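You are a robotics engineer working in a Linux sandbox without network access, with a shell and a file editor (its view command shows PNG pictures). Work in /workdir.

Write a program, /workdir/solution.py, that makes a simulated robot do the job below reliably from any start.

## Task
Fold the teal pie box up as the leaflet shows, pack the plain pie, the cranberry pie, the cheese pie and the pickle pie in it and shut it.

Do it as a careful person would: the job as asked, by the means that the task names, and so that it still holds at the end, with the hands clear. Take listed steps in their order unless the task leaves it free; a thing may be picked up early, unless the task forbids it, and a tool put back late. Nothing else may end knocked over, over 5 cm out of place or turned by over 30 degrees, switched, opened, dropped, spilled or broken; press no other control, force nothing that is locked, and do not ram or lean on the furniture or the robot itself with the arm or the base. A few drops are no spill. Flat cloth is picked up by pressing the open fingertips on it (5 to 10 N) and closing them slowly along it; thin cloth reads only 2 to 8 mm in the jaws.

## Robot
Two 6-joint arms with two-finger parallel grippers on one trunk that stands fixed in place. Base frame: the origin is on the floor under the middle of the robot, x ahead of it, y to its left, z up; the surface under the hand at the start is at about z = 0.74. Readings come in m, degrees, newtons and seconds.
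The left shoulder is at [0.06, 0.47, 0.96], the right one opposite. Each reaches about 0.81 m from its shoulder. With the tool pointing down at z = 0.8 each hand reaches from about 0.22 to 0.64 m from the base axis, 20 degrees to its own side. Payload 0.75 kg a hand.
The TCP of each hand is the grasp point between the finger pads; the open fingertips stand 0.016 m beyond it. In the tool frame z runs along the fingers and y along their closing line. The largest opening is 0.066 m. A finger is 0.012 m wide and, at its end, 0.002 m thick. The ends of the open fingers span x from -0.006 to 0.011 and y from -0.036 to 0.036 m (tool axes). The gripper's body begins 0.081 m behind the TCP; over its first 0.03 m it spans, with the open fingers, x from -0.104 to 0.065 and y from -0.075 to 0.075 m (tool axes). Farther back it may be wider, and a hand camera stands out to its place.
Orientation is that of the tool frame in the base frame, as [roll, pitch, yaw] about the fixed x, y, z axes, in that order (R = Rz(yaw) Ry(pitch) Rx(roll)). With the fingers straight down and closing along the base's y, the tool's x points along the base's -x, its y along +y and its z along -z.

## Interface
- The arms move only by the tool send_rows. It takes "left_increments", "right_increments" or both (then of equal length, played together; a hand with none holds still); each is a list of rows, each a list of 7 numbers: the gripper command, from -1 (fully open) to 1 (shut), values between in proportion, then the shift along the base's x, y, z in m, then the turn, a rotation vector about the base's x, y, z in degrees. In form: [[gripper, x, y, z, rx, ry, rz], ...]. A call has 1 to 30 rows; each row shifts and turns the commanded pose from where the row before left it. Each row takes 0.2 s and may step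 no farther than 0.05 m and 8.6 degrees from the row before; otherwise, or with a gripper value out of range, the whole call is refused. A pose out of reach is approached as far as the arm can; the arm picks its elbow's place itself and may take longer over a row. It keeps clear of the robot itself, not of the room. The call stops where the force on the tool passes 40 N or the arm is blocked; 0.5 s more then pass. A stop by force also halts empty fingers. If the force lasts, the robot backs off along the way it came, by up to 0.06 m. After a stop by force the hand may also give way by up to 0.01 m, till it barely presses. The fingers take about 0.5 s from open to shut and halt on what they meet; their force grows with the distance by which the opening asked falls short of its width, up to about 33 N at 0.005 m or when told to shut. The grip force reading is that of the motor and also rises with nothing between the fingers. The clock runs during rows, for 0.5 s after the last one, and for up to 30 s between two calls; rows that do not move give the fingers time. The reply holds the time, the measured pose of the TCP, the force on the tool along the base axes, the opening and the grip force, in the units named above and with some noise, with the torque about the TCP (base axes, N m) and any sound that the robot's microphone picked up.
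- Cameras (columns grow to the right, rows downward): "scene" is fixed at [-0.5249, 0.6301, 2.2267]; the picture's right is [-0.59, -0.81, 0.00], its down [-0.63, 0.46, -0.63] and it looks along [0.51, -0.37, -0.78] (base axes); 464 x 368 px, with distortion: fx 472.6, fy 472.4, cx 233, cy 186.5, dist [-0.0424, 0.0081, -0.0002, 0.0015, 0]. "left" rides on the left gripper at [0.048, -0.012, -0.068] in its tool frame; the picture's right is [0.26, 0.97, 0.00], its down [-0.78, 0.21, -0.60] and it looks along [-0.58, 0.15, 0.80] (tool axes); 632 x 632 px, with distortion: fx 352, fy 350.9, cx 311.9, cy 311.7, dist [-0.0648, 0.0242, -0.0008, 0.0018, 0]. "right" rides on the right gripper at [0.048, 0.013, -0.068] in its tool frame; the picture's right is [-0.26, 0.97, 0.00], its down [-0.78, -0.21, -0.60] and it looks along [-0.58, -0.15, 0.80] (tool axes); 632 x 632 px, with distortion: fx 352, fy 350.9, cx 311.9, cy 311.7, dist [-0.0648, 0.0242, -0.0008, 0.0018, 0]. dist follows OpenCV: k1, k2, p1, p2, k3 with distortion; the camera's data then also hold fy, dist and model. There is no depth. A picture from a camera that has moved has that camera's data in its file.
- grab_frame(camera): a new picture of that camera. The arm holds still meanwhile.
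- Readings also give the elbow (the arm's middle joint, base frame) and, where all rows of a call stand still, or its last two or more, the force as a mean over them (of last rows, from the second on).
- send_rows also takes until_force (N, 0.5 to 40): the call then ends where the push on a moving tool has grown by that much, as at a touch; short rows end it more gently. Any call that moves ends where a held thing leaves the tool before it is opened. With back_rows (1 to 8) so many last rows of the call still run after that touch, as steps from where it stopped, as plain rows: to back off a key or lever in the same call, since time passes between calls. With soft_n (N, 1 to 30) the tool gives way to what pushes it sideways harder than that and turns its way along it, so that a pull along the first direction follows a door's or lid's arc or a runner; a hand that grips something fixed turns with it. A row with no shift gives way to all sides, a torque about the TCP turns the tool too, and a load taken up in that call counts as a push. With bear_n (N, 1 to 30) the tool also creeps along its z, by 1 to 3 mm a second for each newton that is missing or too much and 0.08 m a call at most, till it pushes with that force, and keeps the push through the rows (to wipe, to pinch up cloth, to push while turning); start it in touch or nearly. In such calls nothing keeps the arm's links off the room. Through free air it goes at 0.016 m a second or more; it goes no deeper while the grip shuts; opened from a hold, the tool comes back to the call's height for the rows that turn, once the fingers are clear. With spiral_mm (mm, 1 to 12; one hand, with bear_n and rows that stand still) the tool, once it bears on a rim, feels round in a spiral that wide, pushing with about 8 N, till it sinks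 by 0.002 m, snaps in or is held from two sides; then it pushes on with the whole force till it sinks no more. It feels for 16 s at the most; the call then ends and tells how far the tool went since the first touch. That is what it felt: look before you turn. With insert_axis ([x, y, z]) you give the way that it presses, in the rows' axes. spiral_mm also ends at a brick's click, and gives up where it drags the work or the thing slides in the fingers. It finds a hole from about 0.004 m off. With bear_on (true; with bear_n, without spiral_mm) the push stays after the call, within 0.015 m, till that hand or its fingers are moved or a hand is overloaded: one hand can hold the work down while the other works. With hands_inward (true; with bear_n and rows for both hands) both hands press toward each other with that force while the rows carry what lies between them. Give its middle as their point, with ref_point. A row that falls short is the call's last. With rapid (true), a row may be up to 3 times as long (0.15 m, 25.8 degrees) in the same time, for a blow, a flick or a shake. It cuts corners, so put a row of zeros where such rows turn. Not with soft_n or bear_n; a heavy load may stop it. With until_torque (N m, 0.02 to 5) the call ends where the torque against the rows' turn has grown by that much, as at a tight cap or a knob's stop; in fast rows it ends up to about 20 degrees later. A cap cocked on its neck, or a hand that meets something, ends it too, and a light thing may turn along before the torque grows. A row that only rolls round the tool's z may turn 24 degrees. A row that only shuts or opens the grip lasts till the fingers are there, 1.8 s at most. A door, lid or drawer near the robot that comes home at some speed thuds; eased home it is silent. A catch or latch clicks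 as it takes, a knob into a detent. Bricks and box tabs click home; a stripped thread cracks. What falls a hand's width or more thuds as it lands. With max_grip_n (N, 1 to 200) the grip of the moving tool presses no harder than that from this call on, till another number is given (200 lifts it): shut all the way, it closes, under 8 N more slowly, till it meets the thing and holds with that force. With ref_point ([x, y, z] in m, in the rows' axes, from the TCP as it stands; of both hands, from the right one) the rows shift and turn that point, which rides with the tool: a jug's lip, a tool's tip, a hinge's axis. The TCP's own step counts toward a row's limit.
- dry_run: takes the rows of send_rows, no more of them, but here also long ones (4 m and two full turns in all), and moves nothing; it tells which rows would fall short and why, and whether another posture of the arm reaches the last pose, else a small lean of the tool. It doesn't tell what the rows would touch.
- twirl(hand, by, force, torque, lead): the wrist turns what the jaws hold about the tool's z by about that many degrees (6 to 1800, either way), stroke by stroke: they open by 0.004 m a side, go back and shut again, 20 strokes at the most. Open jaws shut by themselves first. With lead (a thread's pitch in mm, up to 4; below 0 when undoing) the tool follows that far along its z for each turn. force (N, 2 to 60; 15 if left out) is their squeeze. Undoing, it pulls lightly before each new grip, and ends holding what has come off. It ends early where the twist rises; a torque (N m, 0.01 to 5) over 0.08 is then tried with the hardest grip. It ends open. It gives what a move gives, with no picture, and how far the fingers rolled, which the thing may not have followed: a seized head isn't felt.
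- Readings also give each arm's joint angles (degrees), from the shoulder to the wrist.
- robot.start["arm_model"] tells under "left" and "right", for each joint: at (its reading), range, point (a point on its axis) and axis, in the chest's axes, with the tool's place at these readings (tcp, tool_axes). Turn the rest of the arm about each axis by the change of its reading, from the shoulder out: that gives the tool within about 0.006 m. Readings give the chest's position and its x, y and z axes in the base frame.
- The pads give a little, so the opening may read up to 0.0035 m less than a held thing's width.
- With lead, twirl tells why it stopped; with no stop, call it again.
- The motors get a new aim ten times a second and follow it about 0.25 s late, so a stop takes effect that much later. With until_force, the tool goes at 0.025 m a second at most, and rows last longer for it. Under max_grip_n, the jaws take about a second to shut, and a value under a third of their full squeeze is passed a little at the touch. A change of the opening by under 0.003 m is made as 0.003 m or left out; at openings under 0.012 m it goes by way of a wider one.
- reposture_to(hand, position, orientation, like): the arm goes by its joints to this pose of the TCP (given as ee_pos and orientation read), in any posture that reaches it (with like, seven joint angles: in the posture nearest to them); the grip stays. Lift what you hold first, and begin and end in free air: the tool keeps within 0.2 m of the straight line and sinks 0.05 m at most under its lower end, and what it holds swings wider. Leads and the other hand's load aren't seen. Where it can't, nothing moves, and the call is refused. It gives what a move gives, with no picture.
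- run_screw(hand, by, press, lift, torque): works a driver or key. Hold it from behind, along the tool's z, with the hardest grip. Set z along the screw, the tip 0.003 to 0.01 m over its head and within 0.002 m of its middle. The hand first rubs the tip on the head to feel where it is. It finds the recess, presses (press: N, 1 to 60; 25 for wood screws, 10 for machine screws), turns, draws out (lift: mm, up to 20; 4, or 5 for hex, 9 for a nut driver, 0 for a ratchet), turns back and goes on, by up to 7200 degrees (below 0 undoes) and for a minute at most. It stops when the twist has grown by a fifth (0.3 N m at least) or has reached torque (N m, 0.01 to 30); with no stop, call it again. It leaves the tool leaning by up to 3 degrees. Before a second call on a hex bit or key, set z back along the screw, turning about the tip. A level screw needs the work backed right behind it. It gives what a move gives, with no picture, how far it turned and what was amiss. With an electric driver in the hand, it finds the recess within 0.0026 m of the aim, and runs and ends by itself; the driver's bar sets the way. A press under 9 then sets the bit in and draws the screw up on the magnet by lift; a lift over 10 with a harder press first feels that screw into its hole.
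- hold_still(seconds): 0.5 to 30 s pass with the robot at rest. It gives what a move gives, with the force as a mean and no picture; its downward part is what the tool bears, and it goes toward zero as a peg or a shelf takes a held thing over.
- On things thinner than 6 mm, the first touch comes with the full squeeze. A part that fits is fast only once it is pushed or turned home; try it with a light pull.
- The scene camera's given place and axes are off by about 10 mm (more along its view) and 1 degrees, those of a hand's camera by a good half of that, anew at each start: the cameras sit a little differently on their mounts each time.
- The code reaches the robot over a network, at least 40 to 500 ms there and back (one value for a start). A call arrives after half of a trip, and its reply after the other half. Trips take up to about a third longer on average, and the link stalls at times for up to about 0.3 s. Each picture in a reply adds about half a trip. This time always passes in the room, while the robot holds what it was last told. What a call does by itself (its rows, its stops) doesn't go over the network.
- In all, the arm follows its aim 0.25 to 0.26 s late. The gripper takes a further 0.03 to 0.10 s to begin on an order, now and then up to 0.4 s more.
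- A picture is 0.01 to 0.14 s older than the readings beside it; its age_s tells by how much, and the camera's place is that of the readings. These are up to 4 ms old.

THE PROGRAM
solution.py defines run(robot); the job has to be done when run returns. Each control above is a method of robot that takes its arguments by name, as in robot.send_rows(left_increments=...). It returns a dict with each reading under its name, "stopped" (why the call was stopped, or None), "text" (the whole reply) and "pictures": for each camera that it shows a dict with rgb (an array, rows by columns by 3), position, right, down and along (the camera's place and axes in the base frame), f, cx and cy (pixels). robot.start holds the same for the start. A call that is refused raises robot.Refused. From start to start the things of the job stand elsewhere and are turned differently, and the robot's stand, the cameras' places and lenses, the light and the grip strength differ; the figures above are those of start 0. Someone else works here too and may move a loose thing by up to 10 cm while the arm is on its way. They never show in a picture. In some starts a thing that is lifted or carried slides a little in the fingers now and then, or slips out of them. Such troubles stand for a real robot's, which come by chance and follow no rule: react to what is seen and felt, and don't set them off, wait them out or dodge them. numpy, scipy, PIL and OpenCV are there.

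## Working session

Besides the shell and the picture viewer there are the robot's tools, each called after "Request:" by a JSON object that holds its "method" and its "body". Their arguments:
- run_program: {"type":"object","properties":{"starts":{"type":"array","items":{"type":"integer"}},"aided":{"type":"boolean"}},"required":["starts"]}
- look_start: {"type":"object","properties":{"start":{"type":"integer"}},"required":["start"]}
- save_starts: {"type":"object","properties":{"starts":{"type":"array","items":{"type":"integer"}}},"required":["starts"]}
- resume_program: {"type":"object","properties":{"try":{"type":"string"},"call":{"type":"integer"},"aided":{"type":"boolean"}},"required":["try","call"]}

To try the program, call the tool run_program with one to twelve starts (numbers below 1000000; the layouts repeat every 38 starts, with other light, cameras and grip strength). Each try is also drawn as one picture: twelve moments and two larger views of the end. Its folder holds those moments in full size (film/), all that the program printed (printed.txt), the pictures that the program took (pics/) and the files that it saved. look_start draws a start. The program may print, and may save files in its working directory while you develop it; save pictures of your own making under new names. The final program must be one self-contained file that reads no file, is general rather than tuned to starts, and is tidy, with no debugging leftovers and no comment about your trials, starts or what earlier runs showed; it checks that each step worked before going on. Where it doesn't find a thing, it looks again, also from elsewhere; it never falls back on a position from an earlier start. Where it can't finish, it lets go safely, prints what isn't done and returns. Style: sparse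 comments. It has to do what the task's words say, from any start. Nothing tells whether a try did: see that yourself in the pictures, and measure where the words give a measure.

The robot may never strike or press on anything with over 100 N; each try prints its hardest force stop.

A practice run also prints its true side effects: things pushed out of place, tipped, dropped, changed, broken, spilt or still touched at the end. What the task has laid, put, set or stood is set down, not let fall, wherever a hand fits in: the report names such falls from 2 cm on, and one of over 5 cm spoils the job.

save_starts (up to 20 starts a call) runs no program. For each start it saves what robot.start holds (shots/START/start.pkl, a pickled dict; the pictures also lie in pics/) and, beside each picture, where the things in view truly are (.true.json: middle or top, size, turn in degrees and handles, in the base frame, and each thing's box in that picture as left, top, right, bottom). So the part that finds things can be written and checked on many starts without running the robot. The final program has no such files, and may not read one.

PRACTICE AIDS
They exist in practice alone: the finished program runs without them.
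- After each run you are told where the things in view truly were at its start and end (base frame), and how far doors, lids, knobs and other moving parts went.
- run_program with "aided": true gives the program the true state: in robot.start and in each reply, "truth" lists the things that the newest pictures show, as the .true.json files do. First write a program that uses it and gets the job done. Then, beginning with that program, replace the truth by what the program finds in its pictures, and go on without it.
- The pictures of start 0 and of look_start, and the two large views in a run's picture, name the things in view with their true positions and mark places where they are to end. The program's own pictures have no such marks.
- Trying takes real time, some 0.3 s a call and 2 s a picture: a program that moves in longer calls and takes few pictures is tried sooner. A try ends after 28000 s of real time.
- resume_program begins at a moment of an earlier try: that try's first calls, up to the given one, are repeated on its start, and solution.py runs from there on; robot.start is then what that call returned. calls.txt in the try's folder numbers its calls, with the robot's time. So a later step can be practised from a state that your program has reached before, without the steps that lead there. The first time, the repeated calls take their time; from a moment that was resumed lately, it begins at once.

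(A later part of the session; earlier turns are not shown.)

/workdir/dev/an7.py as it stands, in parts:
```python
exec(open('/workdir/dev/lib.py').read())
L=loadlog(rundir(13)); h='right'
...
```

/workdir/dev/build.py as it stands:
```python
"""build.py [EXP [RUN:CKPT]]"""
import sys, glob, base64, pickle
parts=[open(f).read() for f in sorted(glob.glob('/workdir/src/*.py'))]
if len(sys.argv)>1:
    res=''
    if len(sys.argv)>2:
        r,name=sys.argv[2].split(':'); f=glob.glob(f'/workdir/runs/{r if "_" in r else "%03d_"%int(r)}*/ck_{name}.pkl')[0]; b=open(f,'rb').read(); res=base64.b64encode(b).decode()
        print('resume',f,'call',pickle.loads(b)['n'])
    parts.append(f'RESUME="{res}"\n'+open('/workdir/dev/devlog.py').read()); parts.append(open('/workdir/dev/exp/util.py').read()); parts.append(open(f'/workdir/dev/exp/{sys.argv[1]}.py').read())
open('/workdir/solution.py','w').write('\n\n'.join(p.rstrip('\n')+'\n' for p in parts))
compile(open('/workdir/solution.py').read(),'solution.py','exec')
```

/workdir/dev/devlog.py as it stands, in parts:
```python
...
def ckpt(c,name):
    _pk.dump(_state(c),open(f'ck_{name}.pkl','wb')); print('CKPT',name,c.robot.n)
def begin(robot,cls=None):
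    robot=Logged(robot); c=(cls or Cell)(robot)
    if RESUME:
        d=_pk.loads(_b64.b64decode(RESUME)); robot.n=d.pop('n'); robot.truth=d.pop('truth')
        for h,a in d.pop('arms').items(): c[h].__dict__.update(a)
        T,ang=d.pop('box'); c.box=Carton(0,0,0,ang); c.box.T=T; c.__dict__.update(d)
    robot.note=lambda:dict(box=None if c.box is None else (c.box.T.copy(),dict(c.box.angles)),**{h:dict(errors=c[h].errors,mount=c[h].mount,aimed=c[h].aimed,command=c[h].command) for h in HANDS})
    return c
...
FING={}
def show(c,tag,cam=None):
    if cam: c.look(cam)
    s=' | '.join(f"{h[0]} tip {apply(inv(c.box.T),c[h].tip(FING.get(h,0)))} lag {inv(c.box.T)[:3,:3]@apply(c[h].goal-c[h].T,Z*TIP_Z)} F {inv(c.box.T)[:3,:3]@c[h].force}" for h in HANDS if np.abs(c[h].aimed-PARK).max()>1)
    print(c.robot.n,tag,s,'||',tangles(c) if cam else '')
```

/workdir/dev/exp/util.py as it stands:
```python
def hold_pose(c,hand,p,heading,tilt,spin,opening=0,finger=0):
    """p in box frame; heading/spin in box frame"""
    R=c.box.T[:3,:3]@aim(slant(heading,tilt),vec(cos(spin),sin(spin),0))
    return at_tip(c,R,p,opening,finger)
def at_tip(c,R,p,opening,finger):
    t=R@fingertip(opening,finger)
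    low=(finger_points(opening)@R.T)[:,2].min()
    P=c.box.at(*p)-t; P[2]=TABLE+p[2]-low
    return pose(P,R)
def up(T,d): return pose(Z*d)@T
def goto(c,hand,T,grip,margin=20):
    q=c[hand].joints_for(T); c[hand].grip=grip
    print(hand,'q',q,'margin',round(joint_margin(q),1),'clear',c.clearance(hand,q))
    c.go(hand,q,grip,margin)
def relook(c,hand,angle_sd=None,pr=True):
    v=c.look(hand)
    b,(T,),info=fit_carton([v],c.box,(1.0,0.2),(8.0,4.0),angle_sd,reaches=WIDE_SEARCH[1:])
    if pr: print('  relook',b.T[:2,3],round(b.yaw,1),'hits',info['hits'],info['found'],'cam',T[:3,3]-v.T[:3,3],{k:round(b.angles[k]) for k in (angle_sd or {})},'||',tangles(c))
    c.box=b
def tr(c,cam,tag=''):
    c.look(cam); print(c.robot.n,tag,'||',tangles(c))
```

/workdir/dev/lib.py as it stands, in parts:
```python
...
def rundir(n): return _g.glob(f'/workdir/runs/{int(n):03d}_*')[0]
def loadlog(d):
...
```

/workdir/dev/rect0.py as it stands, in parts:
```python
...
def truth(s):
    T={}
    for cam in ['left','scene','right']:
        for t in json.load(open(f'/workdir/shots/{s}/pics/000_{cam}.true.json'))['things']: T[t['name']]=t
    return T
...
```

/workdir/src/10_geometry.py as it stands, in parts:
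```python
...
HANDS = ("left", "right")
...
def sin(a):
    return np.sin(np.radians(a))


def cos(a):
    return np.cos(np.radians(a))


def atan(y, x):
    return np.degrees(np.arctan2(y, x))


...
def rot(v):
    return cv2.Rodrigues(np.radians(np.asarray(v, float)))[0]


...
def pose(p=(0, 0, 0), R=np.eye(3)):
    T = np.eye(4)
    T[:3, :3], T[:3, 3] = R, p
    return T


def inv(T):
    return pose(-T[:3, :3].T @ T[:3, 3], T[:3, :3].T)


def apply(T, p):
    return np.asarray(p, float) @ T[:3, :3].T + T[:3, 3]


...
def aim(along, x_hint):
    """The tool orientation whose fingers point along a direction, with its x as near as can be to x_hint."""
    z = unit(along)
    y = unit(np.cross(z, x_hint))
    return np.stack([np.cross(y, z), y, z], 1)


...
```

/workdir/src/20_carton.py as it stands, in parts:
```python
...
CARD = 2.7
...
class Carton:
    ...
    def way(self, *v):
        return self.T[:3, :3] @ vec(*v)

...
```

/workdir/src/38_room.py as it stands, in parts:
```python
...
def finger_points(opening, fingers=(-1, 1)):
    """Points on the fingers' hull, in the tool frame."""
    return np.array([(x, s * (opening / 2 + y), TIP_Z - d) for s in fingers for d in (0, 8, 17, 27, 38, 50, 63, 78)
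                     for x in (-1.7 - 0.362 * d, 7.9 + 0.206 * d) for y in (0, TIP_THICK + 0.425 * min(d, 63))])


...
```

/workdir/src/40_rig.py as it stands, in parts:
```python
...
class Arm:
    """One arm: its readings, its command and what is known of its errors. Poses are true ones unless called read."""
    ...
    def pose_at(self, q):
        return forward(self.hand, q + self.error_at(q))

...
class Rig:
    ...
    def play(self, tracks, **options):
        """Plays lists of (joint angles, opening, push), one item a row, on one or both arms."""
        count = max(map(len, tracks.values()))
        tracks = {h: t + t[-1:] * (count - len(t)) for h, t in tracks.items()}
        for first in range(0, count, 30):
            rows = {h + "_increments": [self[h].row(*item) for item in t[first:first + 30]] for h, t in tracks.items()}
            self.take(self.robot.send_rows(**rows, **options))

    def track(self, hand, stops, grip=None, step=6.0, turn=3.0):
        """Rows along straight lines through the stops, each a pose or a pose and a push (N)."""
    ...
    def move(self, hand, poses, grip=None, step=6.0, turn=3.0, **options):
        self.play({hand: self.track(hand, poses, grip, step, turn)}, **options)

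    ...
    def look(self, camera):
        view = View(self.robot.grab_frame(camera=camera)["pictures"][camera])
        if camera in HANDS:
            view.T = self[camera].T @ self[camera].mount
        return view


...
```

View /workdir/view/leaf.png

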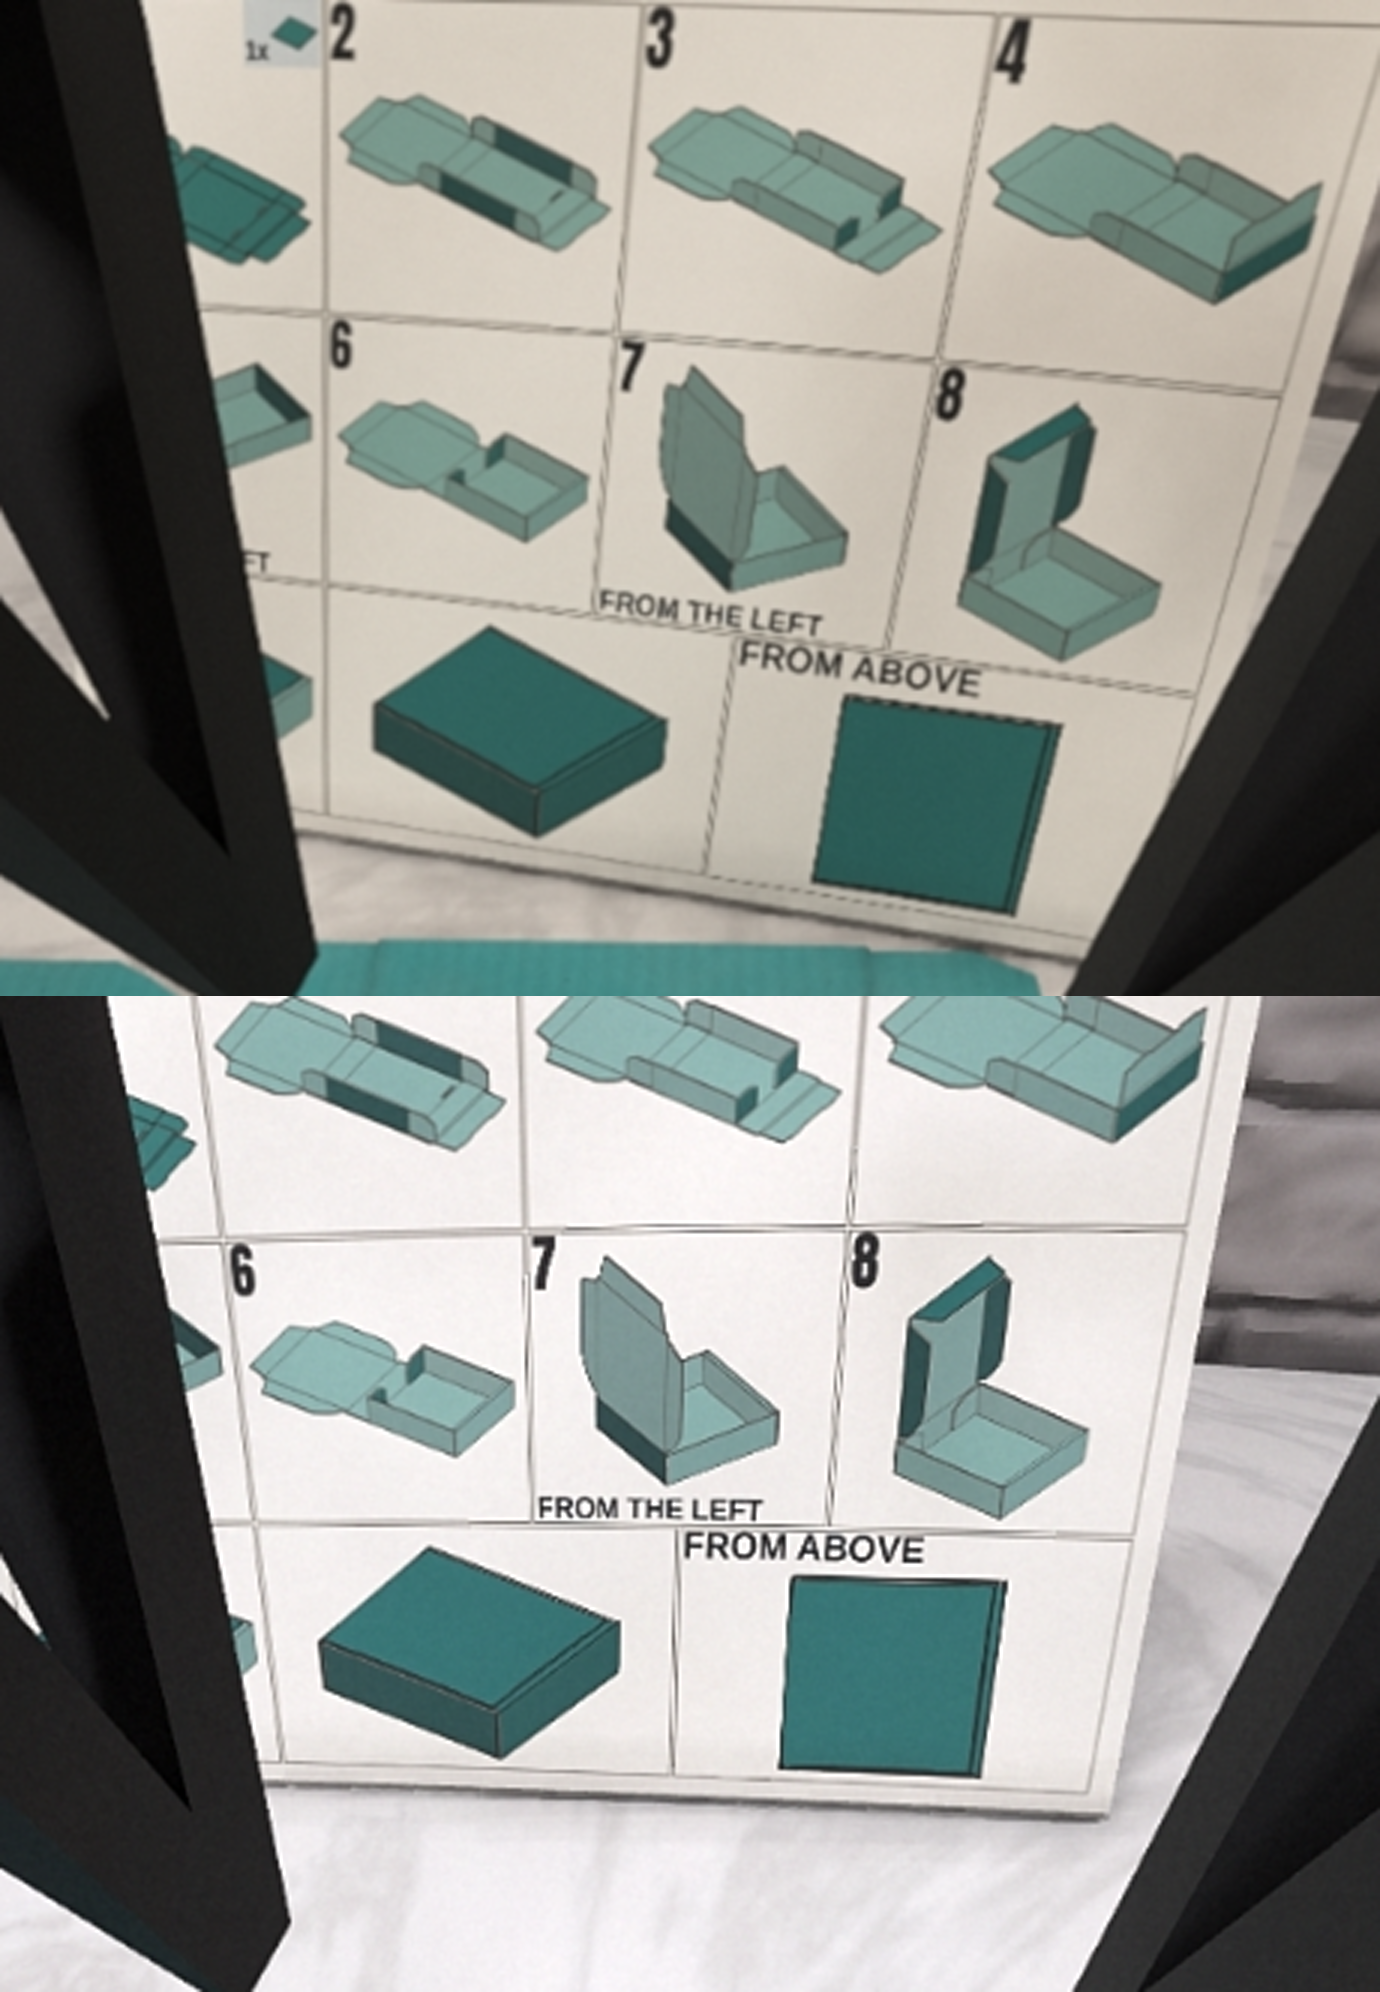

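```bash
cd /workdir && ls runs/018_start27 runs/018_start27/* | head -60; tail -30 runs/018_start27/printed.txt; cat dev/exp/e3.py dev/exp/e4.py dev/exp/e5.py
```

```text
runs/018_start27/calls.txt
runs/018_start27/ck_f135.pkl
runs/018_start27/ck_lifted.pkl
runs/018_start27/film.png
runs/018_start27/log.pkl
runs/018_start27/printed.txt
runs/018_start27/solution.py

runs/018_start27:
calls.txt
ck_f135.pkl
ck_lifted.pkl
film
film.png
log.pkl
pics
printed.txt
solution.py

runs/018_start27/film:
00_76s.png
01_85s.png
02_100s.png
03_108s.png
04_120s.png
05_127s.png
06_155s.png
07_176s.png
08_210s.png
09_223s.png
10_253s.png
11_257s.png

runs/018_start27/pics:
051_left.json
051_left.png
054_left.json
054_left.png
056_left.json
056_left.png
059_left.json
059_left.png
061_left.json
061_left.png
064_left.json
064_left.png
066_left.json
066_left.png
069_left.json
069_left.png
071_left.json
071_left.png
074_left.json
074_left.png
076_left.json
076_left.png
079_left.json
079_left.png
081_left.json
081_left.png
right q [  64.5   49.5   69.4    2.5   36.9 -105.4] margin 20.5 clear [25.]
left q [ -27.4   66.3   42.4  -51.    79.1 -102.7] margin 3.7 clear [29.6]
37 arc l tip [88.7 -5.  19.3] lag [31.8 23.3 12.8] F [10.1 -3.6 -4.2] | r tip [-33.   15.6   4. ] lag [-12.    4.4   0.2] F [-5.5  1.6 13.6] || box [374.  55. 741.] yaw -11.0 tilt 0 side+=6
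39 off || box [374.  55. 741.] yaw -11.0 tilt 0 side+=6
CKPT lifted 39
41 under || box [374.  55. 741.] yaw -11.0 tilt 0 side+=1
43 A 45 l tip [113.1  20.5  28.3] lag [-0.1 -0.5  0.1] F [10.3 -3.6 -3.9] | r tip [-33.1  15.8   4.2] lag [-11.9   4.1  -0.1] F [ 3.   1.4 19.4] || box [374.  55. 741.] yaw -11.0 tilt 0 side+=5
45    off || box [374.  55. 741.] yaw -11.0 tilt 0 side+=1
47 A 60 l tip [106.   20.7  34.7] lag [-0.3 -0.7 -0.2] F [ 9.8 -2.4 -3.4] | r tip [-33.3  15.8   4.2] lag [-11.7   4.1  -0.1] F [ 2.9  0.5 18.7] || box [374.  55. 741.] yaw -11.0 tilt 0 side+=5
49    off || box [374.  55. 741.] yaw -11.0 tilt 0 side+=2
51 A 75 l tip [98.  20.7 38.6] lag [-0.8 -0.8 -0.2] F [ 9.4 -3.3 -3.8] | r tip [-33.4  15.7   4.3] lag [-11.6   4.3  -0.1] F [ 2.  -1.9 16. ] || box [374.  55. 741.] yaw -11.0 tilt 0 side+=5
53    off || box [374.  55. 741.] yaw -10.0 tilt 0 side+=2
55 A 90 l tip [89.1 20.9 41.3] lag [-1.2 -0.9 -1.3] F [ 9.3 -2.1 -4.6] | r tip [-33.6  15.7   4.2] lag [-11.4   4.3  -0.1] F [ 3.3 -2.5 18.1] || box [374.  55. 741.] yaw -10.0 tilt 0 side+=5
57    off || box [373.  55. 741.] yaw -10.0 tilt 0 side+=5
59    later || box [373.  55. 741.] yaw -10.0 tilt 0 side+=5
61 A 90 l tip [88.8 19.8 40.8] lag [-0.9  0.2 -0.9] F [ 8.4 -2.  -4. ] | r tip [-33.9  15.9   4.3] lag [-11.1   4.   -0.2] F [ 2.1 -0.7 17.5] || box [373.  55. 741.] yaw -10.0 tilt 0 side+=5
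64    off || box [373.  55. 741.] yaw -10.0 tilt 0 side+=5
66    later || box [373.  56. 741.] yaw -10.0 tilt 0 side+=5
68 A 105 l tip [79.4 20.5 40.3] lag [-0.9 -0.6 -1.3] F [ 9.3 -1.9 -3.7] | r tip [-34.8  16.1   4.1] lag [-10.2   3.9  -0. ] F [ 2.5 -1.  18.6] || box [373.  56. 741.] yaw -10.0 tilt 0 side+=5
70    off || box [373.  56. 741.] yaw -10.0 tilt 0 side+=5
72 A 120 l tip [70.2 20.1 37.7] lag [-0.5 -0.1 -1.9] F [ 7.5 -1.7 -3.9] | r tip [-34.9  16.1   4.1] lag [-10.1   3.9  -0. ] F [ 2.1  0.3 18.6] || box [373.  56. 741.] yaw -10.0 tilt 0 side+=5
74    off || box [372.  56. 741.] yaw -10.0 tilt 0 side+=5
76 A 135 l tip [62.3 20.2 33.1] lag [-0.3 -0.3 -2.8] F [ 7.5 -2.6 -2.6] | r tip [-35.1  16.1   4.1] lag [-9.9  3.8 -0. ] F [ 1.8 -0.6 18.9] || box [372.  56. 741.] yaw -10.0 tilt 0 side+=5
78    off || box [372.  56. 741.] yaw -10.0 tilt 0 side+=5
80    later || box [372.  56. 741.] yaw -10.0 tilt 0 side+=5
CKPT f135 80
82 A 150 l tip [56.6 20.6 25. ] lag [-0.6 -0.6 -1.9] F [ 2.  -1.4 -0.9] | r tip [-35.5  16.3   4.2] lag [-9.5  3.7 -0.1] F [ 3.1 -1.4 17.9] || box [372.  56. 741.] yaw -10.0 tilt 0 side+=5
84    off || box [372.  56. 741.] yaw -10.0 tilt 0 side+=5
86 A 165 l tip [52.4 21.  15.8] lag [-0.3 -1.1 -1.4] F [ 1.  -1.   1.7] | r tip [-35.6  16.2   4.2] lag [-9.4  3.7 -0.1] F [ 1.6 -1.2 18.1] || box [372.  56. 741.] yaw -10.0 tilt 0 side+=5
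88    off || box [372.  56. 741.] yaw -10.0 tilt 0 side+=5
def run(robot):
    global PLAY
    PLAY=PLAY*1e-6
    c=begin(robot); c.box=Carton(380,100,0); c.fixtures=[PLATFORM, block(np.eye(4), (480, -700, 0), (900, 700, 1000))]
    rng=np.random.default_rng(1)
    for h in HANDS: c.go(h,PARK)
    for h in HANDS:
        s=1 if h=='right' else -1; n=0
        while n<10:
            q=vec(s*rng.uniform(20,75),rng.uniform(-20,66),rng.uniform(30,130),rng.uniform(-70,70),rng.uniform(25,100),rng.uniform(-120,120))
            T=forward(h,q)
            if T[2,2]>-0.5 or T[2,3]>950 or c.clearance(h,q)[0]<60: continue
            n+=1
            c.go(h,q,margin=40)
            for k in range(2):
                d=rng.choice([-1,1],6)*vec(1.5,3,3,3,3,3)
                c.play({h:[(q+d*t,66) for t in (0.5,1,1,0.7,0.4,0.2,0)]})
                c.play({h:[(q-d*t,66) for t in (0.5,1,1,0.7,0.4,0.2,0)]})
        c.go(h,PARK)
def run(robot):
    c=begin(robot)
    def raw(d,n=1,**kw):
        r=c.robot.send_rows(right_increments=[[1,d[0]/1000,d[1]/1000,d[2]/1000,0,0,0]]*n+[[1,0,0,0,0,0,0]]*2,**kw)
        print(d,n,np.array(r['right_ee_pos'])*1000,r['right_mean force'],r['stopped'] or '')
        return r
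    for p,hd,tl,spin in (((290,-140),60,10,0),((390,-150),50,5,60)):
        R=aim(slant(hd,tl),vec(cos(spin),sin(spin),0))
        T=at_tip(c,R,apply(inv(c.box.T),vec(*p,TABLE)),0,0)
        goto(c,'right',up(T,25),0,10); c.move('right',[up(T,6)])
        for k in range(10): raw((0,0,-2.5))
        for k in range(6): raw((0,0,5))
        r=raw((0,0,5),5); c.take(r); a=c['right']; a.aimed=a.joints; a.lean=vec(0,-1,0,0,0,0); a.command=a.joints+lead('right',a.joints,a.lean)
import re
def run(robot):
    c=begin(robot); h='right'; out=[]
    def probe(A,d,g,n=27):
        T=forward(h,c[h].command); mid=pose((330,A[1,3],930),A[:3,:3])
        rows=[[g,*(mid[:3,3]-T[:3,3])/1000,*rotvec(mid@inv(T))],[g,*(A[:3,3]-mid[:3,3])/1000,0,0,0]]+[[g,*(vec(*d)/1000),0,0,0]]*n
        t=c.robot.dry_run(right_increments=[[float(v) for v in w] for w in rows])['text']
        m=re.search(r'\(row (\d+): (.*?); short by ([\d.]+)',t)
        if not m: return None
        k=int(m[1]); p=A[:3,3]+vec(*d)*(k-2)-unit(vec(*d))*float(m[3])*1000
        if 'body' in m[2] and k>2: out.append((pose(p,A[:3,:3]),33*(1-g))); return p.round().tolist()
        return (k,m[2][:25])
    for spin,g in ((180,1),(90,-1),(90,1),(30,1)):
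        R=aim(-Z,vec(cos(spin),sin(spin),0)); c.go(h,inverse(h,pose((330,-150,930),R)),33*(1-g))
        print(spin,g,[probe(pose((310,-100,z),R),(-7,0,0),g) for z in (700,730,756,780,800,820,850)])
        print('   y',[probe(pose((310,y,756),R),(-7,0,0),g) for y in (-450,-350,-250,30)], 'top',[probe(pose((x,-100,930),R),(0,0,-5),g) for x in (120,150,165)])
    _pk.dump(out,open('probe.pkl','wb'))
    R=aim(slant(50,5),vec(cos(60),sin(60),0))
    T=at_tip(c,R,apply(inv(c.box.T),vec(390,-150,TABLE)),0,0)
    goto(c,'right',up(T,25),0,10); c.move('right',[up(T,-4)])
    for d in [(2,-2,0)]*2+[(-2,2,0)]*4+[(2,-2,0)]*2+[(-1.5,-1.5,0)]*2+[(1.5,1.5,0)]*3:
        c.robot.send_rows(right_increments=[[1,d[0]/1000,d[1]/1000,d[2]/1000,0,0,0]]+[[1,0,0,0,0,0,0]]*2)
```

```bash
cd /workdir && cat > dev/exp/e2.py <<'E'
def run(robot):
    c=begin(robot); W=c.box.way
    H=hold_pose(c,'right',(-50,20,CARD),80,25,0)
    goto(c,'right',up(H,25),0)
    c.move('right',[H,(H,W(0,0,-20))],step=4)
    O=40; pre=7
    R=c.box.T[:3,:3]@rot(Y*18)@rot(-X*42)@aim(-Z,-Y)
    f=1 if (R[:,1]@c.box.way(1,0,0))>0 else -1
    FING['left']=f
    P=lambda x,z: at_tip(c,R,(x,20,z),O,f)
    goto(c,'left',P(142,30),O)
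    for k in range(3):
        relook(c,'left',pr=False)
        c.move('left',[P(138,0),(P(138,0),W(0,0,-3)),(P(131.5,0),W(-1,0,-2))],step=4)
        c.play({'left':c.track('left',[(P(131.5,0),W(-pre,0,-2))]),'right':c.track('right',[(H,W(pre*0.5,0,-20))])})
        arc=lambda A:[(P(86.5+45*cos(a),45*sin(a)),W(-pre*cos(a)-min(a/10,1.5)*sin(a),0,-pre*sin(a)+min(a/10,1.5)*cos(a))) for a in A]
        c.move('left',arc(range(0,41,5)),step=4)
        T=c['left'].T
        c.play({'left':c.track('left',[T,pose(W(20,0,0))@T]),'right':c.track('right',[(H,W(0,0,-20))])})
        tr(c,'left','nip')
        if c.robot.truth['right side']['now']>9: break
    ckpt(c,'nip')
    c.move('left',[P(138,1),P(130,1),P(127,5)],step=4); show(c,'under','left')
    def Q(a,r=33): return P(86.5+r*cos(a)+1.35*sin(a),1.35+r*sin(a)-1.35*cos(a))
    c.move('left',[P(122,13),P(113,22),Q(60)],step=4); show(c,'60','left')
    a0=60
    for A in (75,90,105,120,135,150,165,178):
        c.move('left',[Q(a) for a in np.arange(a0,A+1,5)]+[Q(A)],step=5); show(c,f'A {A}','left')
        a0=max(A-75,25) if A>90 else 25
        c.move('left',[Q(a) for a in np.arange(A,a0-1,-8)],step=6); tr(c,'left','   off')
        if A in (90,135):
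            c.robot.hold_still(seconds=15); tr(c,'left','   later')
            c.move('left',[Q(a) for a in np.arange(a0,A+1,5)],step=5); c.robot.hold_still(seconds=20); show(c,f'held A {A}','left')
            c.move('left',[Q(a) for a in np.arange(A,a0-1,-8)],step=6); tr(c,'left','   off')
    ckpt(c,'done')
E
python3 dev/build.py e2 11:survey
```

```text
resume /workdir/runs/011_start27/ck_survey.pkl call 28
```

Request:
{"method": "resume_program", "body": {"try": "011_start27", "call": 28, "aided": true}}

```text
start 27: the program ran to its end; ended at 274 s after 73 calls; force stops 0; side effects: pie box is still touched; pie box right side is still touched; picture: runs/020_start27/film.png
truly, at the start (base frame, m): teal pie box middle [0.365, 0.06, 0.741], turned -12.0 degrees; plain pie middle [0.466, -0.345, 0.76], turned 100.0 degrees; teal pie box inside top [0.366, 0.062, 0.743], turned -12.0 degrees; cranberry pie middle [0.45, -0.258, 0.76], turned 140.0 degrees; cheese pie middle [0.379, -0.36, 0.76], turned -180.0 degrees; pickle pie middle [0.363, -0.274, 0.76], turned -140.0 degrees; teal pie box left front ear middle [0.235, -0.032, 0.741], turned to -0.0 degrees (shut 90.0, open 0.0); teal pie box left side middle [0.258, 0.082, 0.741], turned to 0.0 degrees (shut 90.0, open 0.0); teal pie box front wall middle [0.342, -0.052, 0.741], turned to -0.0 degrees (shut 90.0, open 0.0); teal pie box wall top middle [0.337, -0.077, 0.741], turned to 0.0 degrees (shut 90.0, open 0.0); teal pie box inner wall middle [0.332, -0.102, 0.741], turned to 0.0 degrees (shut 90.0, open 0.0); pie tray middle [0.415, -0.309, 0.744], turned 100.0 degrees; teal pie box right front ear middle [0.449, -0.076, 0.741], turned to -0.0 degrees (shut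 90.0, open 0.0); teal pie box left back ear middle [0.281, 0.194, 0.741], turned to 0.0 degrees (shut 90.0, open 0.0); teal pie box right side middle [0.472, 0.039, 0.741], turned to 0.0 degrees (shut 90.0, open 0.0); teal pie box back wall middle [0.388, 0.172, 0.741], turned to -0.0 degrees (shut 90.0, open 0.0)
truly, at the end (base frame, m): teal pie box middle [0.357, 0.064, 0.741], turned -7.0 degrees; plain pie middle [0.466, -0.345, 0.76], turned 100.0 degrees; teal pie box inside top [0.357, 0.066, 0.743], turned -7.0 degrees; cranberry pie middle [0.45, -0.258, 0.76], turned 140.0 degrees; cheese pie middle [0.379, -0.36, 0.76], turned -180.0 degrees; teal pie box right side middle [0.44, 0.054, 0.764], turned to 96.6 degrees (shut 90.0, open 0.0); teal pie box left side middle [0.248, 0.078, 0.742], turned to 1.3 degrees (shut 90.0, open 0.0); teal pie box right back ear middle [0.455, 0.166, 0.764], turned to -1.4 degrees (shut 90.0, open 0.0); teal pie box back wall middle [0.371, 0.178, 0.741], turned to 0.0 degrees (shut 90.0, open 0.0); teal pie box left back ear middle [0.263, 0.191, 0.742], turned to 0.0 degrees (shut 90.0, open 0.0); teal pie box front wall middle [0.343, -0.049, 0.742], turned to 0.1 degrees (shut 90.0, open 0.0); teal pie box left front ear middle [0.234, -0.038, 0.742], turned to 0.0 degrees (shut 90.0, open 0.0); teal pie box wall top middle [0.339, -0.075, 0.742], turned to -0.0 degrees (shut 90.0, open 0.0); teal pie box inner wall middle [0.336, -0.1, 0.742], turned to -0.0 degrees (shut 90.0, open 0.0); teal pie box right lid wing middle [0.484, 0.276, 0.742], turned to -0.0 degrees (shut 90.0, open 0.0); teal pie box lid middle [0.385, 0.286, 0.742], turned to -0.0 degrees (shut 90.0, open 0.0)
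truly, parts that move: teal pie box left front ear turns from 90 (shut) to 0 (open) degrees: -0 at the start, -0 to -0 on the way, 0 at the end; teal pie box left side turns from 90 (shut) to 0 (open) degrees: 0 at the start, 0 to 1.3 on the way, 1.3 at the end; teal pie box front wall turns from 90 (shut) to 0 (open) degrees: -0 at the start, -0 to 0.3 on the way, 0.1 at the end; teal pie box wall top turns from 90 (shut) to 0 (open) degrees: 0 at the start, 0 to 0 on the way, -0 at the end; teal pie box inner wall turns from 90 (shut) to 0 (open) degrees: 0 at the start, 0 to 0 on the way, -0 at the end; teal pie box right front ear turns from 90 (shut) to 0 (open) degrees: -0 at the start, -4.2 to -0 on the way, -1.4 at the end; teal pie box left back ear turns from 90 (shut) to 0 (open) degrees: 0 at the start, 0 to 0.1 on the way, 0 at the end; teal pie box right side turns from 90 (shut) to 0 (open) degrees: 0 at the start, 0 to 136.7 on the way, 96.6 at the end
4 -0.2] F [-0.6  5.7 16.7] || box [359.  63. 741.] yaw -8.0 tilt 0 side-=1 side+=76
63    off || box [359.  63. 741.] yaw -8.0 tilt 0 side-=1 side+=38
65    later || box [359.  63. 741.] yaw -8.0 tilt 0 side-=1 side+=38
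68 held A 90 l tip [92.  22.2 38.3] lag [-3.6 -1.9 -0. ] F [12.4 -4.5 -6.2] | r tip [-52.3  21.1   4.3] lag [ 7.   0.7 -0.2] F [-0.7  3.2 19.2] || box [358.  64. 743.] yaw -8.0 tilt 1 side-=1 side+=77
70    off || box [358.  63. 741.] yaw -8.0 tilt 0 side-=1 side+=45
72 A 105 l tip [84.4 20.9 39.5] lag [-4.5 -0.8 -1.9] F [12.1 -4.5 -5.7] | r tip [-53.7  21.1   4.2] lag [ 8.4  0.6 -0.1] F [-0.6  1.2 17.3] || box [358.  64. 741.] yaw -8.0 tilt 0 side-=1 side+=90
74    off || box [358.  64. 741.] yaw -8.0 tilt 0 side-=1 side+=48
76 A 120 l tip [77.2 21.  39.6] lag [-5.6 -0.9 -4.9] F [12.2 -3.5 -2.9] | r tip [-53.9  21.1   4.2] lag [ 8.6  0.7 -0.1] F [-1.5  2.4 16.2] || box [358.  64. 741.] yaw -8.0 tilt 0 side-=1 side+=101
78    off || box [358.  64. 741.] yaw -8.0 tilt 0 side-=1 side+=54
80 A 135 l tip [73.1 21.  39.2] lag [-8.6 -0.8 -9.2] F [ 9.9 -4.3 -0.8] | r tip [-54.   21.1   4. ] lag [8.7 0.7 0.1] F [-1.5  2.3 16.8] || box [358.  64. 741.] yaw -8.0 tilt 0 side-=1 side+=108
82    off || box [357.  64. 741.] yaw -8.0 tilt 0 side-=1 side+=62
84    later || box [358.  64. 741.] yaw -8.0 tilt 0 side-=1 side+=60
87 held A 135 l tip [72.6 21.5 37.7] lag [-8.1 -1.3 -7.7] F [10.7 -3.7 -0.8] | r tip [-54.  21.   4.] lag [8.7 0.8 0.1] F [-1.3  1.6 16.7] || box [357.  64. 741.] yaw -7.0 tilt 0 side-=1 side+=110
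89    off || box [357.  64. 741.] yaw -7.0 tilt 0 side-=1 side+=65
91 A 150 l tip [65.8 21.7 34.9] lag [ -7.   -1.6 -11.4] F [ 3.6 -0.5  6.3] | r tip [-54.9  20.8   4.3] lag [ 9.6  0.9 -0.2] F [-1.5  1.7 17.6] || box [357.  64. 741.] yaw -7.0 tilt 0 side-=1 side+=121
93    off || box [357.  64. 741.] yaw -7.0 tilt 0 side-=1 side+=73
95 A 165 l tip [64.  22.  25.3] lag [-8.8 -1.8 -9.6] F [ 4.6 -0.1  9. ] | r tip [-54.9  20.8   4.3] lag [ 9.6  0.9 -0.2] F [-2.1  0.9 16.7] || box [357.  64. 741.] yaw -7.0 tilt 0 side-=1 side+=135 fear+=-1 bear+=-1
97    off || box [357.  64. 741.] yaw -7.0 tilt 0 side-=1 side+=85 fear+=-1 bear+=-1
99 A 178 l tip [65.9 22.3 22.2] lag [-12.2  -2.1 -13.7] F [ 5.6  1.1 11.9] | r tip [-54.9  20.8   4.3] lag [ 9.6  0.9 -0.2] F [-1.   2.  18.1] || box [357.  64. 741.] yaw -7.0 tilt 0 side-=1 side+=137 fear+=-4 bear+=-4
101    off || box [357.  64. 741.] yaw -7.0 tilt 0 side-=1 side+=97 fear+=-1 bear+=-1
CKPT done 101
```

```bash
cd /workdir && cat runs/020_start27/printed.txt | cut -c1-260 | head -16; ls runs/020_start27/pics | grep png | tr '\n' ' '
```

```text
right q [  65.    49.3   69.8    2.2   36.7 -104.6] margin 20.7 clear [25.]
left q [ -27.5   64.5   45.9  -51.    76.4 -100.3] margin 5.5 clear [29.6]
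39 nip || box [362.  60. 741.] yaw -10.0 tilt 0 side-=1 side+=2
45 nip || box [362.  60. 741.] yaw -10.0 tilt 0 side-=1 side+=2
51 nip || box [361.  61. 741.] yaw -10.0 tilt 0 side-=1 side+=14
CKPT nip 51
53 under l tip [127.7  19.8   9.6] lag [-0.6  0.3 -0.7] F [11.  -4.4 -5.5] | r tip [-49.9  20.9   4.1] lag [4.6 0.8 0. ] F [ 0.7  4.1 17. ] || box [361.  61. 741.] yaw -10.0 tilt 0 side-=1 side+=17
55 60 l tip [109.7  23.   34.3] lag [-5.  -2.8 -1.1] F [12.6 -4.2 -5.5] | r tip [-51.7  21.4   4.4] lag [ 6.4  0.4 -0.3] F [ 0.5  6.9 16.5] || box [359.  63. 742.] yaw -9.0 tilt 0 side-=1 side+=55
57 A 75 l tip [102.5  23.9  37.9] lag [-5.7 -3.7 -1.1] F [12.8 -3.1 -5.5] | r tip [-51.8  21.4   4.4] lag [ 6.5  0.3 -0.3] F [ 0.8  6.5 16.8] || box [359.  63. 741.] yaw -9.0 tilt 0 side-=1 side+=65
59    off || box [359.  63. 741.] yaw -8.0 tilt 0 side-=1 side+=35
61 A 90 l tip [93.9 23.7 39.1] lag [-5.4 -3.4 -0.8] F [13.  -4.1 -5.1] | r tip [-52.1  21.3   4.3] lag [ 6.8  0.4 -0.2] F [-0.6  5.7 16.7] || box [359.  63. 741.] yaw -8.0 tilt 0 side-=1 side+=76
63    off || box [359.  63. 741.] yaw -8.0 tilt 0 side-=1 side+=38
65    later || box [359.  63. 741.] yaw -8.0 tilt 0 side-=1 side+=38
68 held A 90 l tip [92.  22.2 38.3] lag [-3.6 -1.9 -0. ] F [12.4 -4.5 -6.2] | r tip [-52.3  21.1   4.3] lag [ 7.   0.7 -0.2] F [-0.7  3.2 19.2] || box [358.  64. 743.] yaw -8.0 tilt 1 side-=1 side+=77
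70    off || box [358.  63. 741.] yaw -8.0 tilt 0 side-=1 side+=45
72 A 105 l tip [84.4 20.9 39.5] lag [-4.5 -0.8 -1.9] F [12.1 -4.5 -5.7] | r tip [-53.7  21.1   4.2] lag [ 8.4  0.6 -0.1] F [-0.6  1.2 17.3] || box [358.  64. 741.] yaw -8.0 tilt 0 side-=1 side+=90
047_left.png 053_left.png 054_left.png 061_left.png 062_left.png 068_left.png 071_left.png 073_left.png 075_left.png 078_left.png 080_left.png 082_left.png 085_left.png 089_left.png 091_left.png 093_left.png 096_left.png 098_left.png 100_left.png 103_left.png 105_left.png 108_left.png 112_left.png 114_left.png 116_left.png 118_left.png 121_left.png 123_left.png 125_left.png 127_left.png 
```

```bash
cd /workdir && cat > dev/an8.py <<'E'
exec(open('/workdir/dev/lib.py').read())
L=loadlog(rundir(sys.argv[1])); a,b=int(sys.argv[2]),int(sys.argv[3])
for e in L:
    if not a<=e['n']<=b: continue
    r=e['reply']; nt=e['note']
    if e['name']=='grab_frame':
        t={x['name'].replace('teal pie box ',''):x for x in r['truth']}
        print(e['n'],'pic',t.get('teal pie box',{}).get('centre'),t.get('right side',{}).get('now'),'model',nt['box'][0][:2,3],atan(nt['box'][0][1,0],nt['box'][0][0,0])); continue
    s=''
    for h in HANDS:
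        A=Arm(h,r); A.errors=nt[h]['errors']; B=inv(nt['box'][0])
        T=A.T; P=apply(B@T,finger_points(A.opening)); low=P[P[:,2].argmin()]
        G=apply(B@A.pose_at(nt[h]['aimed']),finger_points(A.opening))[P[:,2].argmin()]
        s+=f" | {h[0]} low {low.round(1)} aim {G.round(1)} F {(B[:3,:3]@A.force).round(0)} o {A.opening:.0f}"
    print(e['n'],len(next(iter(e['kw'].values()))) if e['name']=='send_rows' else '',s)
E
python3 dev/an8.py 20 31 51; python3 dev/an8.py 19 92 130 | tail -22
```

```text
31 11  | l low [-103.4  369.7  342.4] aim [-99.8 370.7 343.3] F [ 0.  0. -0.] o 66 | r low [-55.8  18.4   2.9] aim [-54.8  17.8   2.7] F [ 2.  6. 14.] o 0
32 30  | l low [145.4  28.3  36.7] aim [145.5  28.3  36.8] F [-10.   4.   2.] o 40 | r low [-56.   18.    2.9] aim [-54.8  17.8   2.7] F [ 2.  5. 15.] o 0
33 2  | l low [144.7  23.7  30. ] aim [143.5  23.6  30. ] F [-10.   2.   2.] o 40 | r low [-56.   17.9   2.9] aim [-54.8  17.8   2.7] F [ 2.  5. 14.] o 0
34 pic [0.365, 0.059, 0.741] 0.0 model [364.87  61.36] -11.278313063261221
35 11  | l low [134.7  25.1   1.8] aim [133.1  23.6  -0. ] F [13. -2. -2.] o 40 | r low [-54.9  18.6   2.9] aim [-53.7  18.6   2.7] F [ 1.  5. 14.] o 0
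36 2  | l low [132.6  25.6   2. ] aim [133.8  23.6  -0.2] F [ 4.  2. -0.] o 42 | r low [-55.4  17.4   2.5] aim [-53.7  18.6   2.7] F [-5.  3. 15.] o 0
37 9  | l low [102.5   6.6  20.8] aim [122.5  23.6  28.9] F [ 9. -3. -4.] o 40 | r low [-56.1  17.5   2.6] aim [-53.7  18.6   2.7] F [-4.  5. 17.] o 0
38 9  | l low [122.1   6.9  21.6] aim [122.5   6.6  20.8] F [-9.  3.  1.] o 40 | r low [-56.2  17.5   2.8] aim [-53.7  18.6   2.7] F [ 1.  1. 17.] o 0
39 pic [0.362, 0.06, 0.741] 2.2 model [363.63  60.84] -11.26660262318806
40 pic [0.362, 0.06, 0.741] 2.2 model [363.63  60.84] -11.26660262318806
41 11  | l low [132.1  18.6   4.7] aim [133.2  23.5  -0. ] F [10. -3. -2.] o 40 | r low [-52.9  18.6   2.8] aim [-50.4  19.6   2.7] F [ 1.  0. 18.] o 0
42 2  | l low [126.9  18.3   4.4] aim [133.2  23.5  -0. ] F [3. 1. 4.] o 40 | r low [-52.9  18.6   2.6] aim [-50.4  19.6   2.7] F [-5.  3. 17.] o 0
43 9  | l low [105.6  11.5  21. ] aim [122.5  23.5  28.9] F [10. -3. -4.] o 40 | r low [-52.7  18.5   2.6] aim [-50.4  19.6   2.7] F [-2.  4. 16.] o 0
44 8  | l low [124.9  11.3  21.3] aim [125.6  11.   21. ] F [-10.   4.   2.] o 40 | r low [-52.8  18.4   2.9] aim [-50.4  19.6   2.7] F [ 2.  8. 15.] o 0
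45 pic [0.362, 0.06, 0.741] 2.1 model [360.82  61.5 ] -10.019249516347976
46 pic [0.362, 0.06, 0.741] 2.1 model [360.82  61.5 ] -10.019249516347976
47 10  | l low [134.5  25.7   1.7] aim [133.3  23.5  -0.1] F [13. -4. -4.] o 40 | r low [-52.6  18.3   2.9] aim [-50.1  19.6   2.7] F [ 1.  8. 15.] o 0
48 2  | l low [134.   25.8   3.1] aim [133.8  23.5  -0.2] F [ 7.  2. -0.] o 42 | r low [-52.7  18.3   2.7] aim [-50.1  19.6   2.7] F [-6.  1. 16.] o 0
49 9  | l low [124.6  28.4  26.6] aim [123.2  23.5  28.7] F [18. -3. -3.] o 41 | r low [-54.6  18.8   2.7] aim [-50.1  19.6   2.7] F [-5.  3. 14.] o 0
50 6  | l low [142.9  29.1  27.7] aim [143.9  28.   26.8] F [-9.  3.  1.] o 40 | r low [-54.7  18.9   2.7] aim [-50.1  19.6   2.7] F [ 1.  3. 17.] o 0
51 pic [0.361, 0.061, 0.741] 13.5 model [360.54  61.47] -10.096631767247171
94 10  | l low [75.2  6.2 21.9] aim [75.7  6.6 19.8] F [-7.  3.  2.] o 40 | r low [-49.9  16.9   3.1] aim [-47.5  19.4   2.7] F [ 1.  5. 23.] o 0
95 19  | l low [143.1  23.3  27.1] aim [143.5  23.6  25. ] F [-11.   2.   2.] o 40 | r low [-50.   16.9   3.1] aim [-47.5  19.4   2.7] F [ 1.  5. 22.] o 0
96 pic [0.363, 0.058, 0.741] 3.4 model [362.68  60.84] -10.499341372143505
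97 10  | l low [135.2  24.8   1.8] aim [133.1  23.6  -0. ] F [13. -4. -3.] o 40 | r low [-49.   17.9   2.8] aim [-46.5  20.5   2.7] F [ 1.  4. 22.] o 0
98 1  | l low [134.8  25.    2.5] aim [133.5  23.6  -0.2] F [14. -4. -3.] o 41 | r low [-49.1  17.8   2.8] aim [-46.5  20.5   2.7] F [-4. -1. 20.] o 0
99 13  | l low [129.3  25.6  21.9] aim [127.6  23.6  22.3] F [17. -4. -6.] o 41 | r low [-49.3  17.9   2.7] aim [-46.5  20.5   2.7] F [-4. -0. 19.] o 0
100 pic [0.363, 0.058, 0.741] 31.0 model [361.46  59.86] -10.571683217421855
101 5  | l low [148.6  26.6  29. ] aim [148.6  25.3  27.1] F [-9.  3.  2.] o 40 | r low [-49.3  17.9   2.7] aim [-46.5  20.5   2.7] F [ 1.  4. 24.] o 0
102 14  | l low [143.7  23.6  27.9] aim [143.5  23.6  25. ] F [-10.   3.   2.] o 40 | r low [-49.3  17.9   2.7] aim [-46.5  20.5   2.7] F [ 0.  5. 23.] o 0
103 pic [0.363, 0.058, 0.741] 8.2 model [361.46  59.86] -10.571683217421855
104 10  | l low [134.7  25.8   1.6] aim [133.2  23.6  -0. ] F [12. -4. -4.] o 40 | r low [-48.1  20.6   2.7] aim [-45.1  23.2   2.7] F [ 0.  4. 23.] o 0
105 2  | l low [134.2  25.9   2.5] aim [133.9  23.5  -0.3] F [16. -3. -2.] o 42 | r low [-48.1  20.5   2.6] aim [-45.1  23.2   2.7] F [-5.  1. 21.] o 0
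106 13  | l low [126.9  26.1  21.5] aim [127.6  23.5  22.3] F [16. -3. -6.] o 41 | r low [-48.1  20.5   2.6] aim [-45.1  23.2   2.7] F [-4.  4. 22.] o 0
107 pic [0.363, 0.058, 0.741] 35.3 model [359.88  57.8 ] -10.132295287614077
108 6  | l low [145.6  26.   29.1] aim [146.3  25.7  26.7] F [-9.  2.  2.] o 40 | r low [-48.3  20.3   2.9] aim [-45.1  23.2   2.7] F [-0.  2. 18.] o 0
109 14  | l low [143.8  23.2  26.6] aim [143.5  23.6  25. ] F [-9.  3.  2.] o 40 | r low [-48.3  20.2   2.9] aim [-45.1  23.2   2.7] F [ 0.  1. 20.] o 0
110 pic [0.363, 0.058, 0.741] 10.5 model [359.88  57.8 ] -10.132295287614077
111 10  | l low [134.6  26.    1.8] aim [133.1  23.6  -0. ] F [10. -3. -3.] o 40 | r low [-47.1  22.1   2.9] aim [-43.9  25.1   2.7] F [ 2.  1. 21.] o 0
112 2  | l low [134.3  25.9   1.6] aim [133.9  23.6  -0.3] F [22. -4.  0.] o 42 | r low [-47.2  22.1   2.6] aim [-43.9  25.1   2.7] F [-8. -1. 24.] o 0
113 13  | l low [124.8  26.2  22.7] aim [127.6  23.6  22.3] F [17. -2. -2.] o 41 | r low [-47.2  22.1   2.7] aim [-43.9  25.1   2.7] F [-7. -0. 22.] o 0
114 pic [0.363, 0.058, 0.741] 40.4 model [358.41  56.23] -9.952230613943945
115 7  | l low [144.1  26.2  29.5] aim [144.1  25.7  27.9] F [-10.   3.   3.] o 40 | r low [-47.3  22.    2.8] aim [-43.9  25.1   2.7] F [ 1.  5. 22.] o 0
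```

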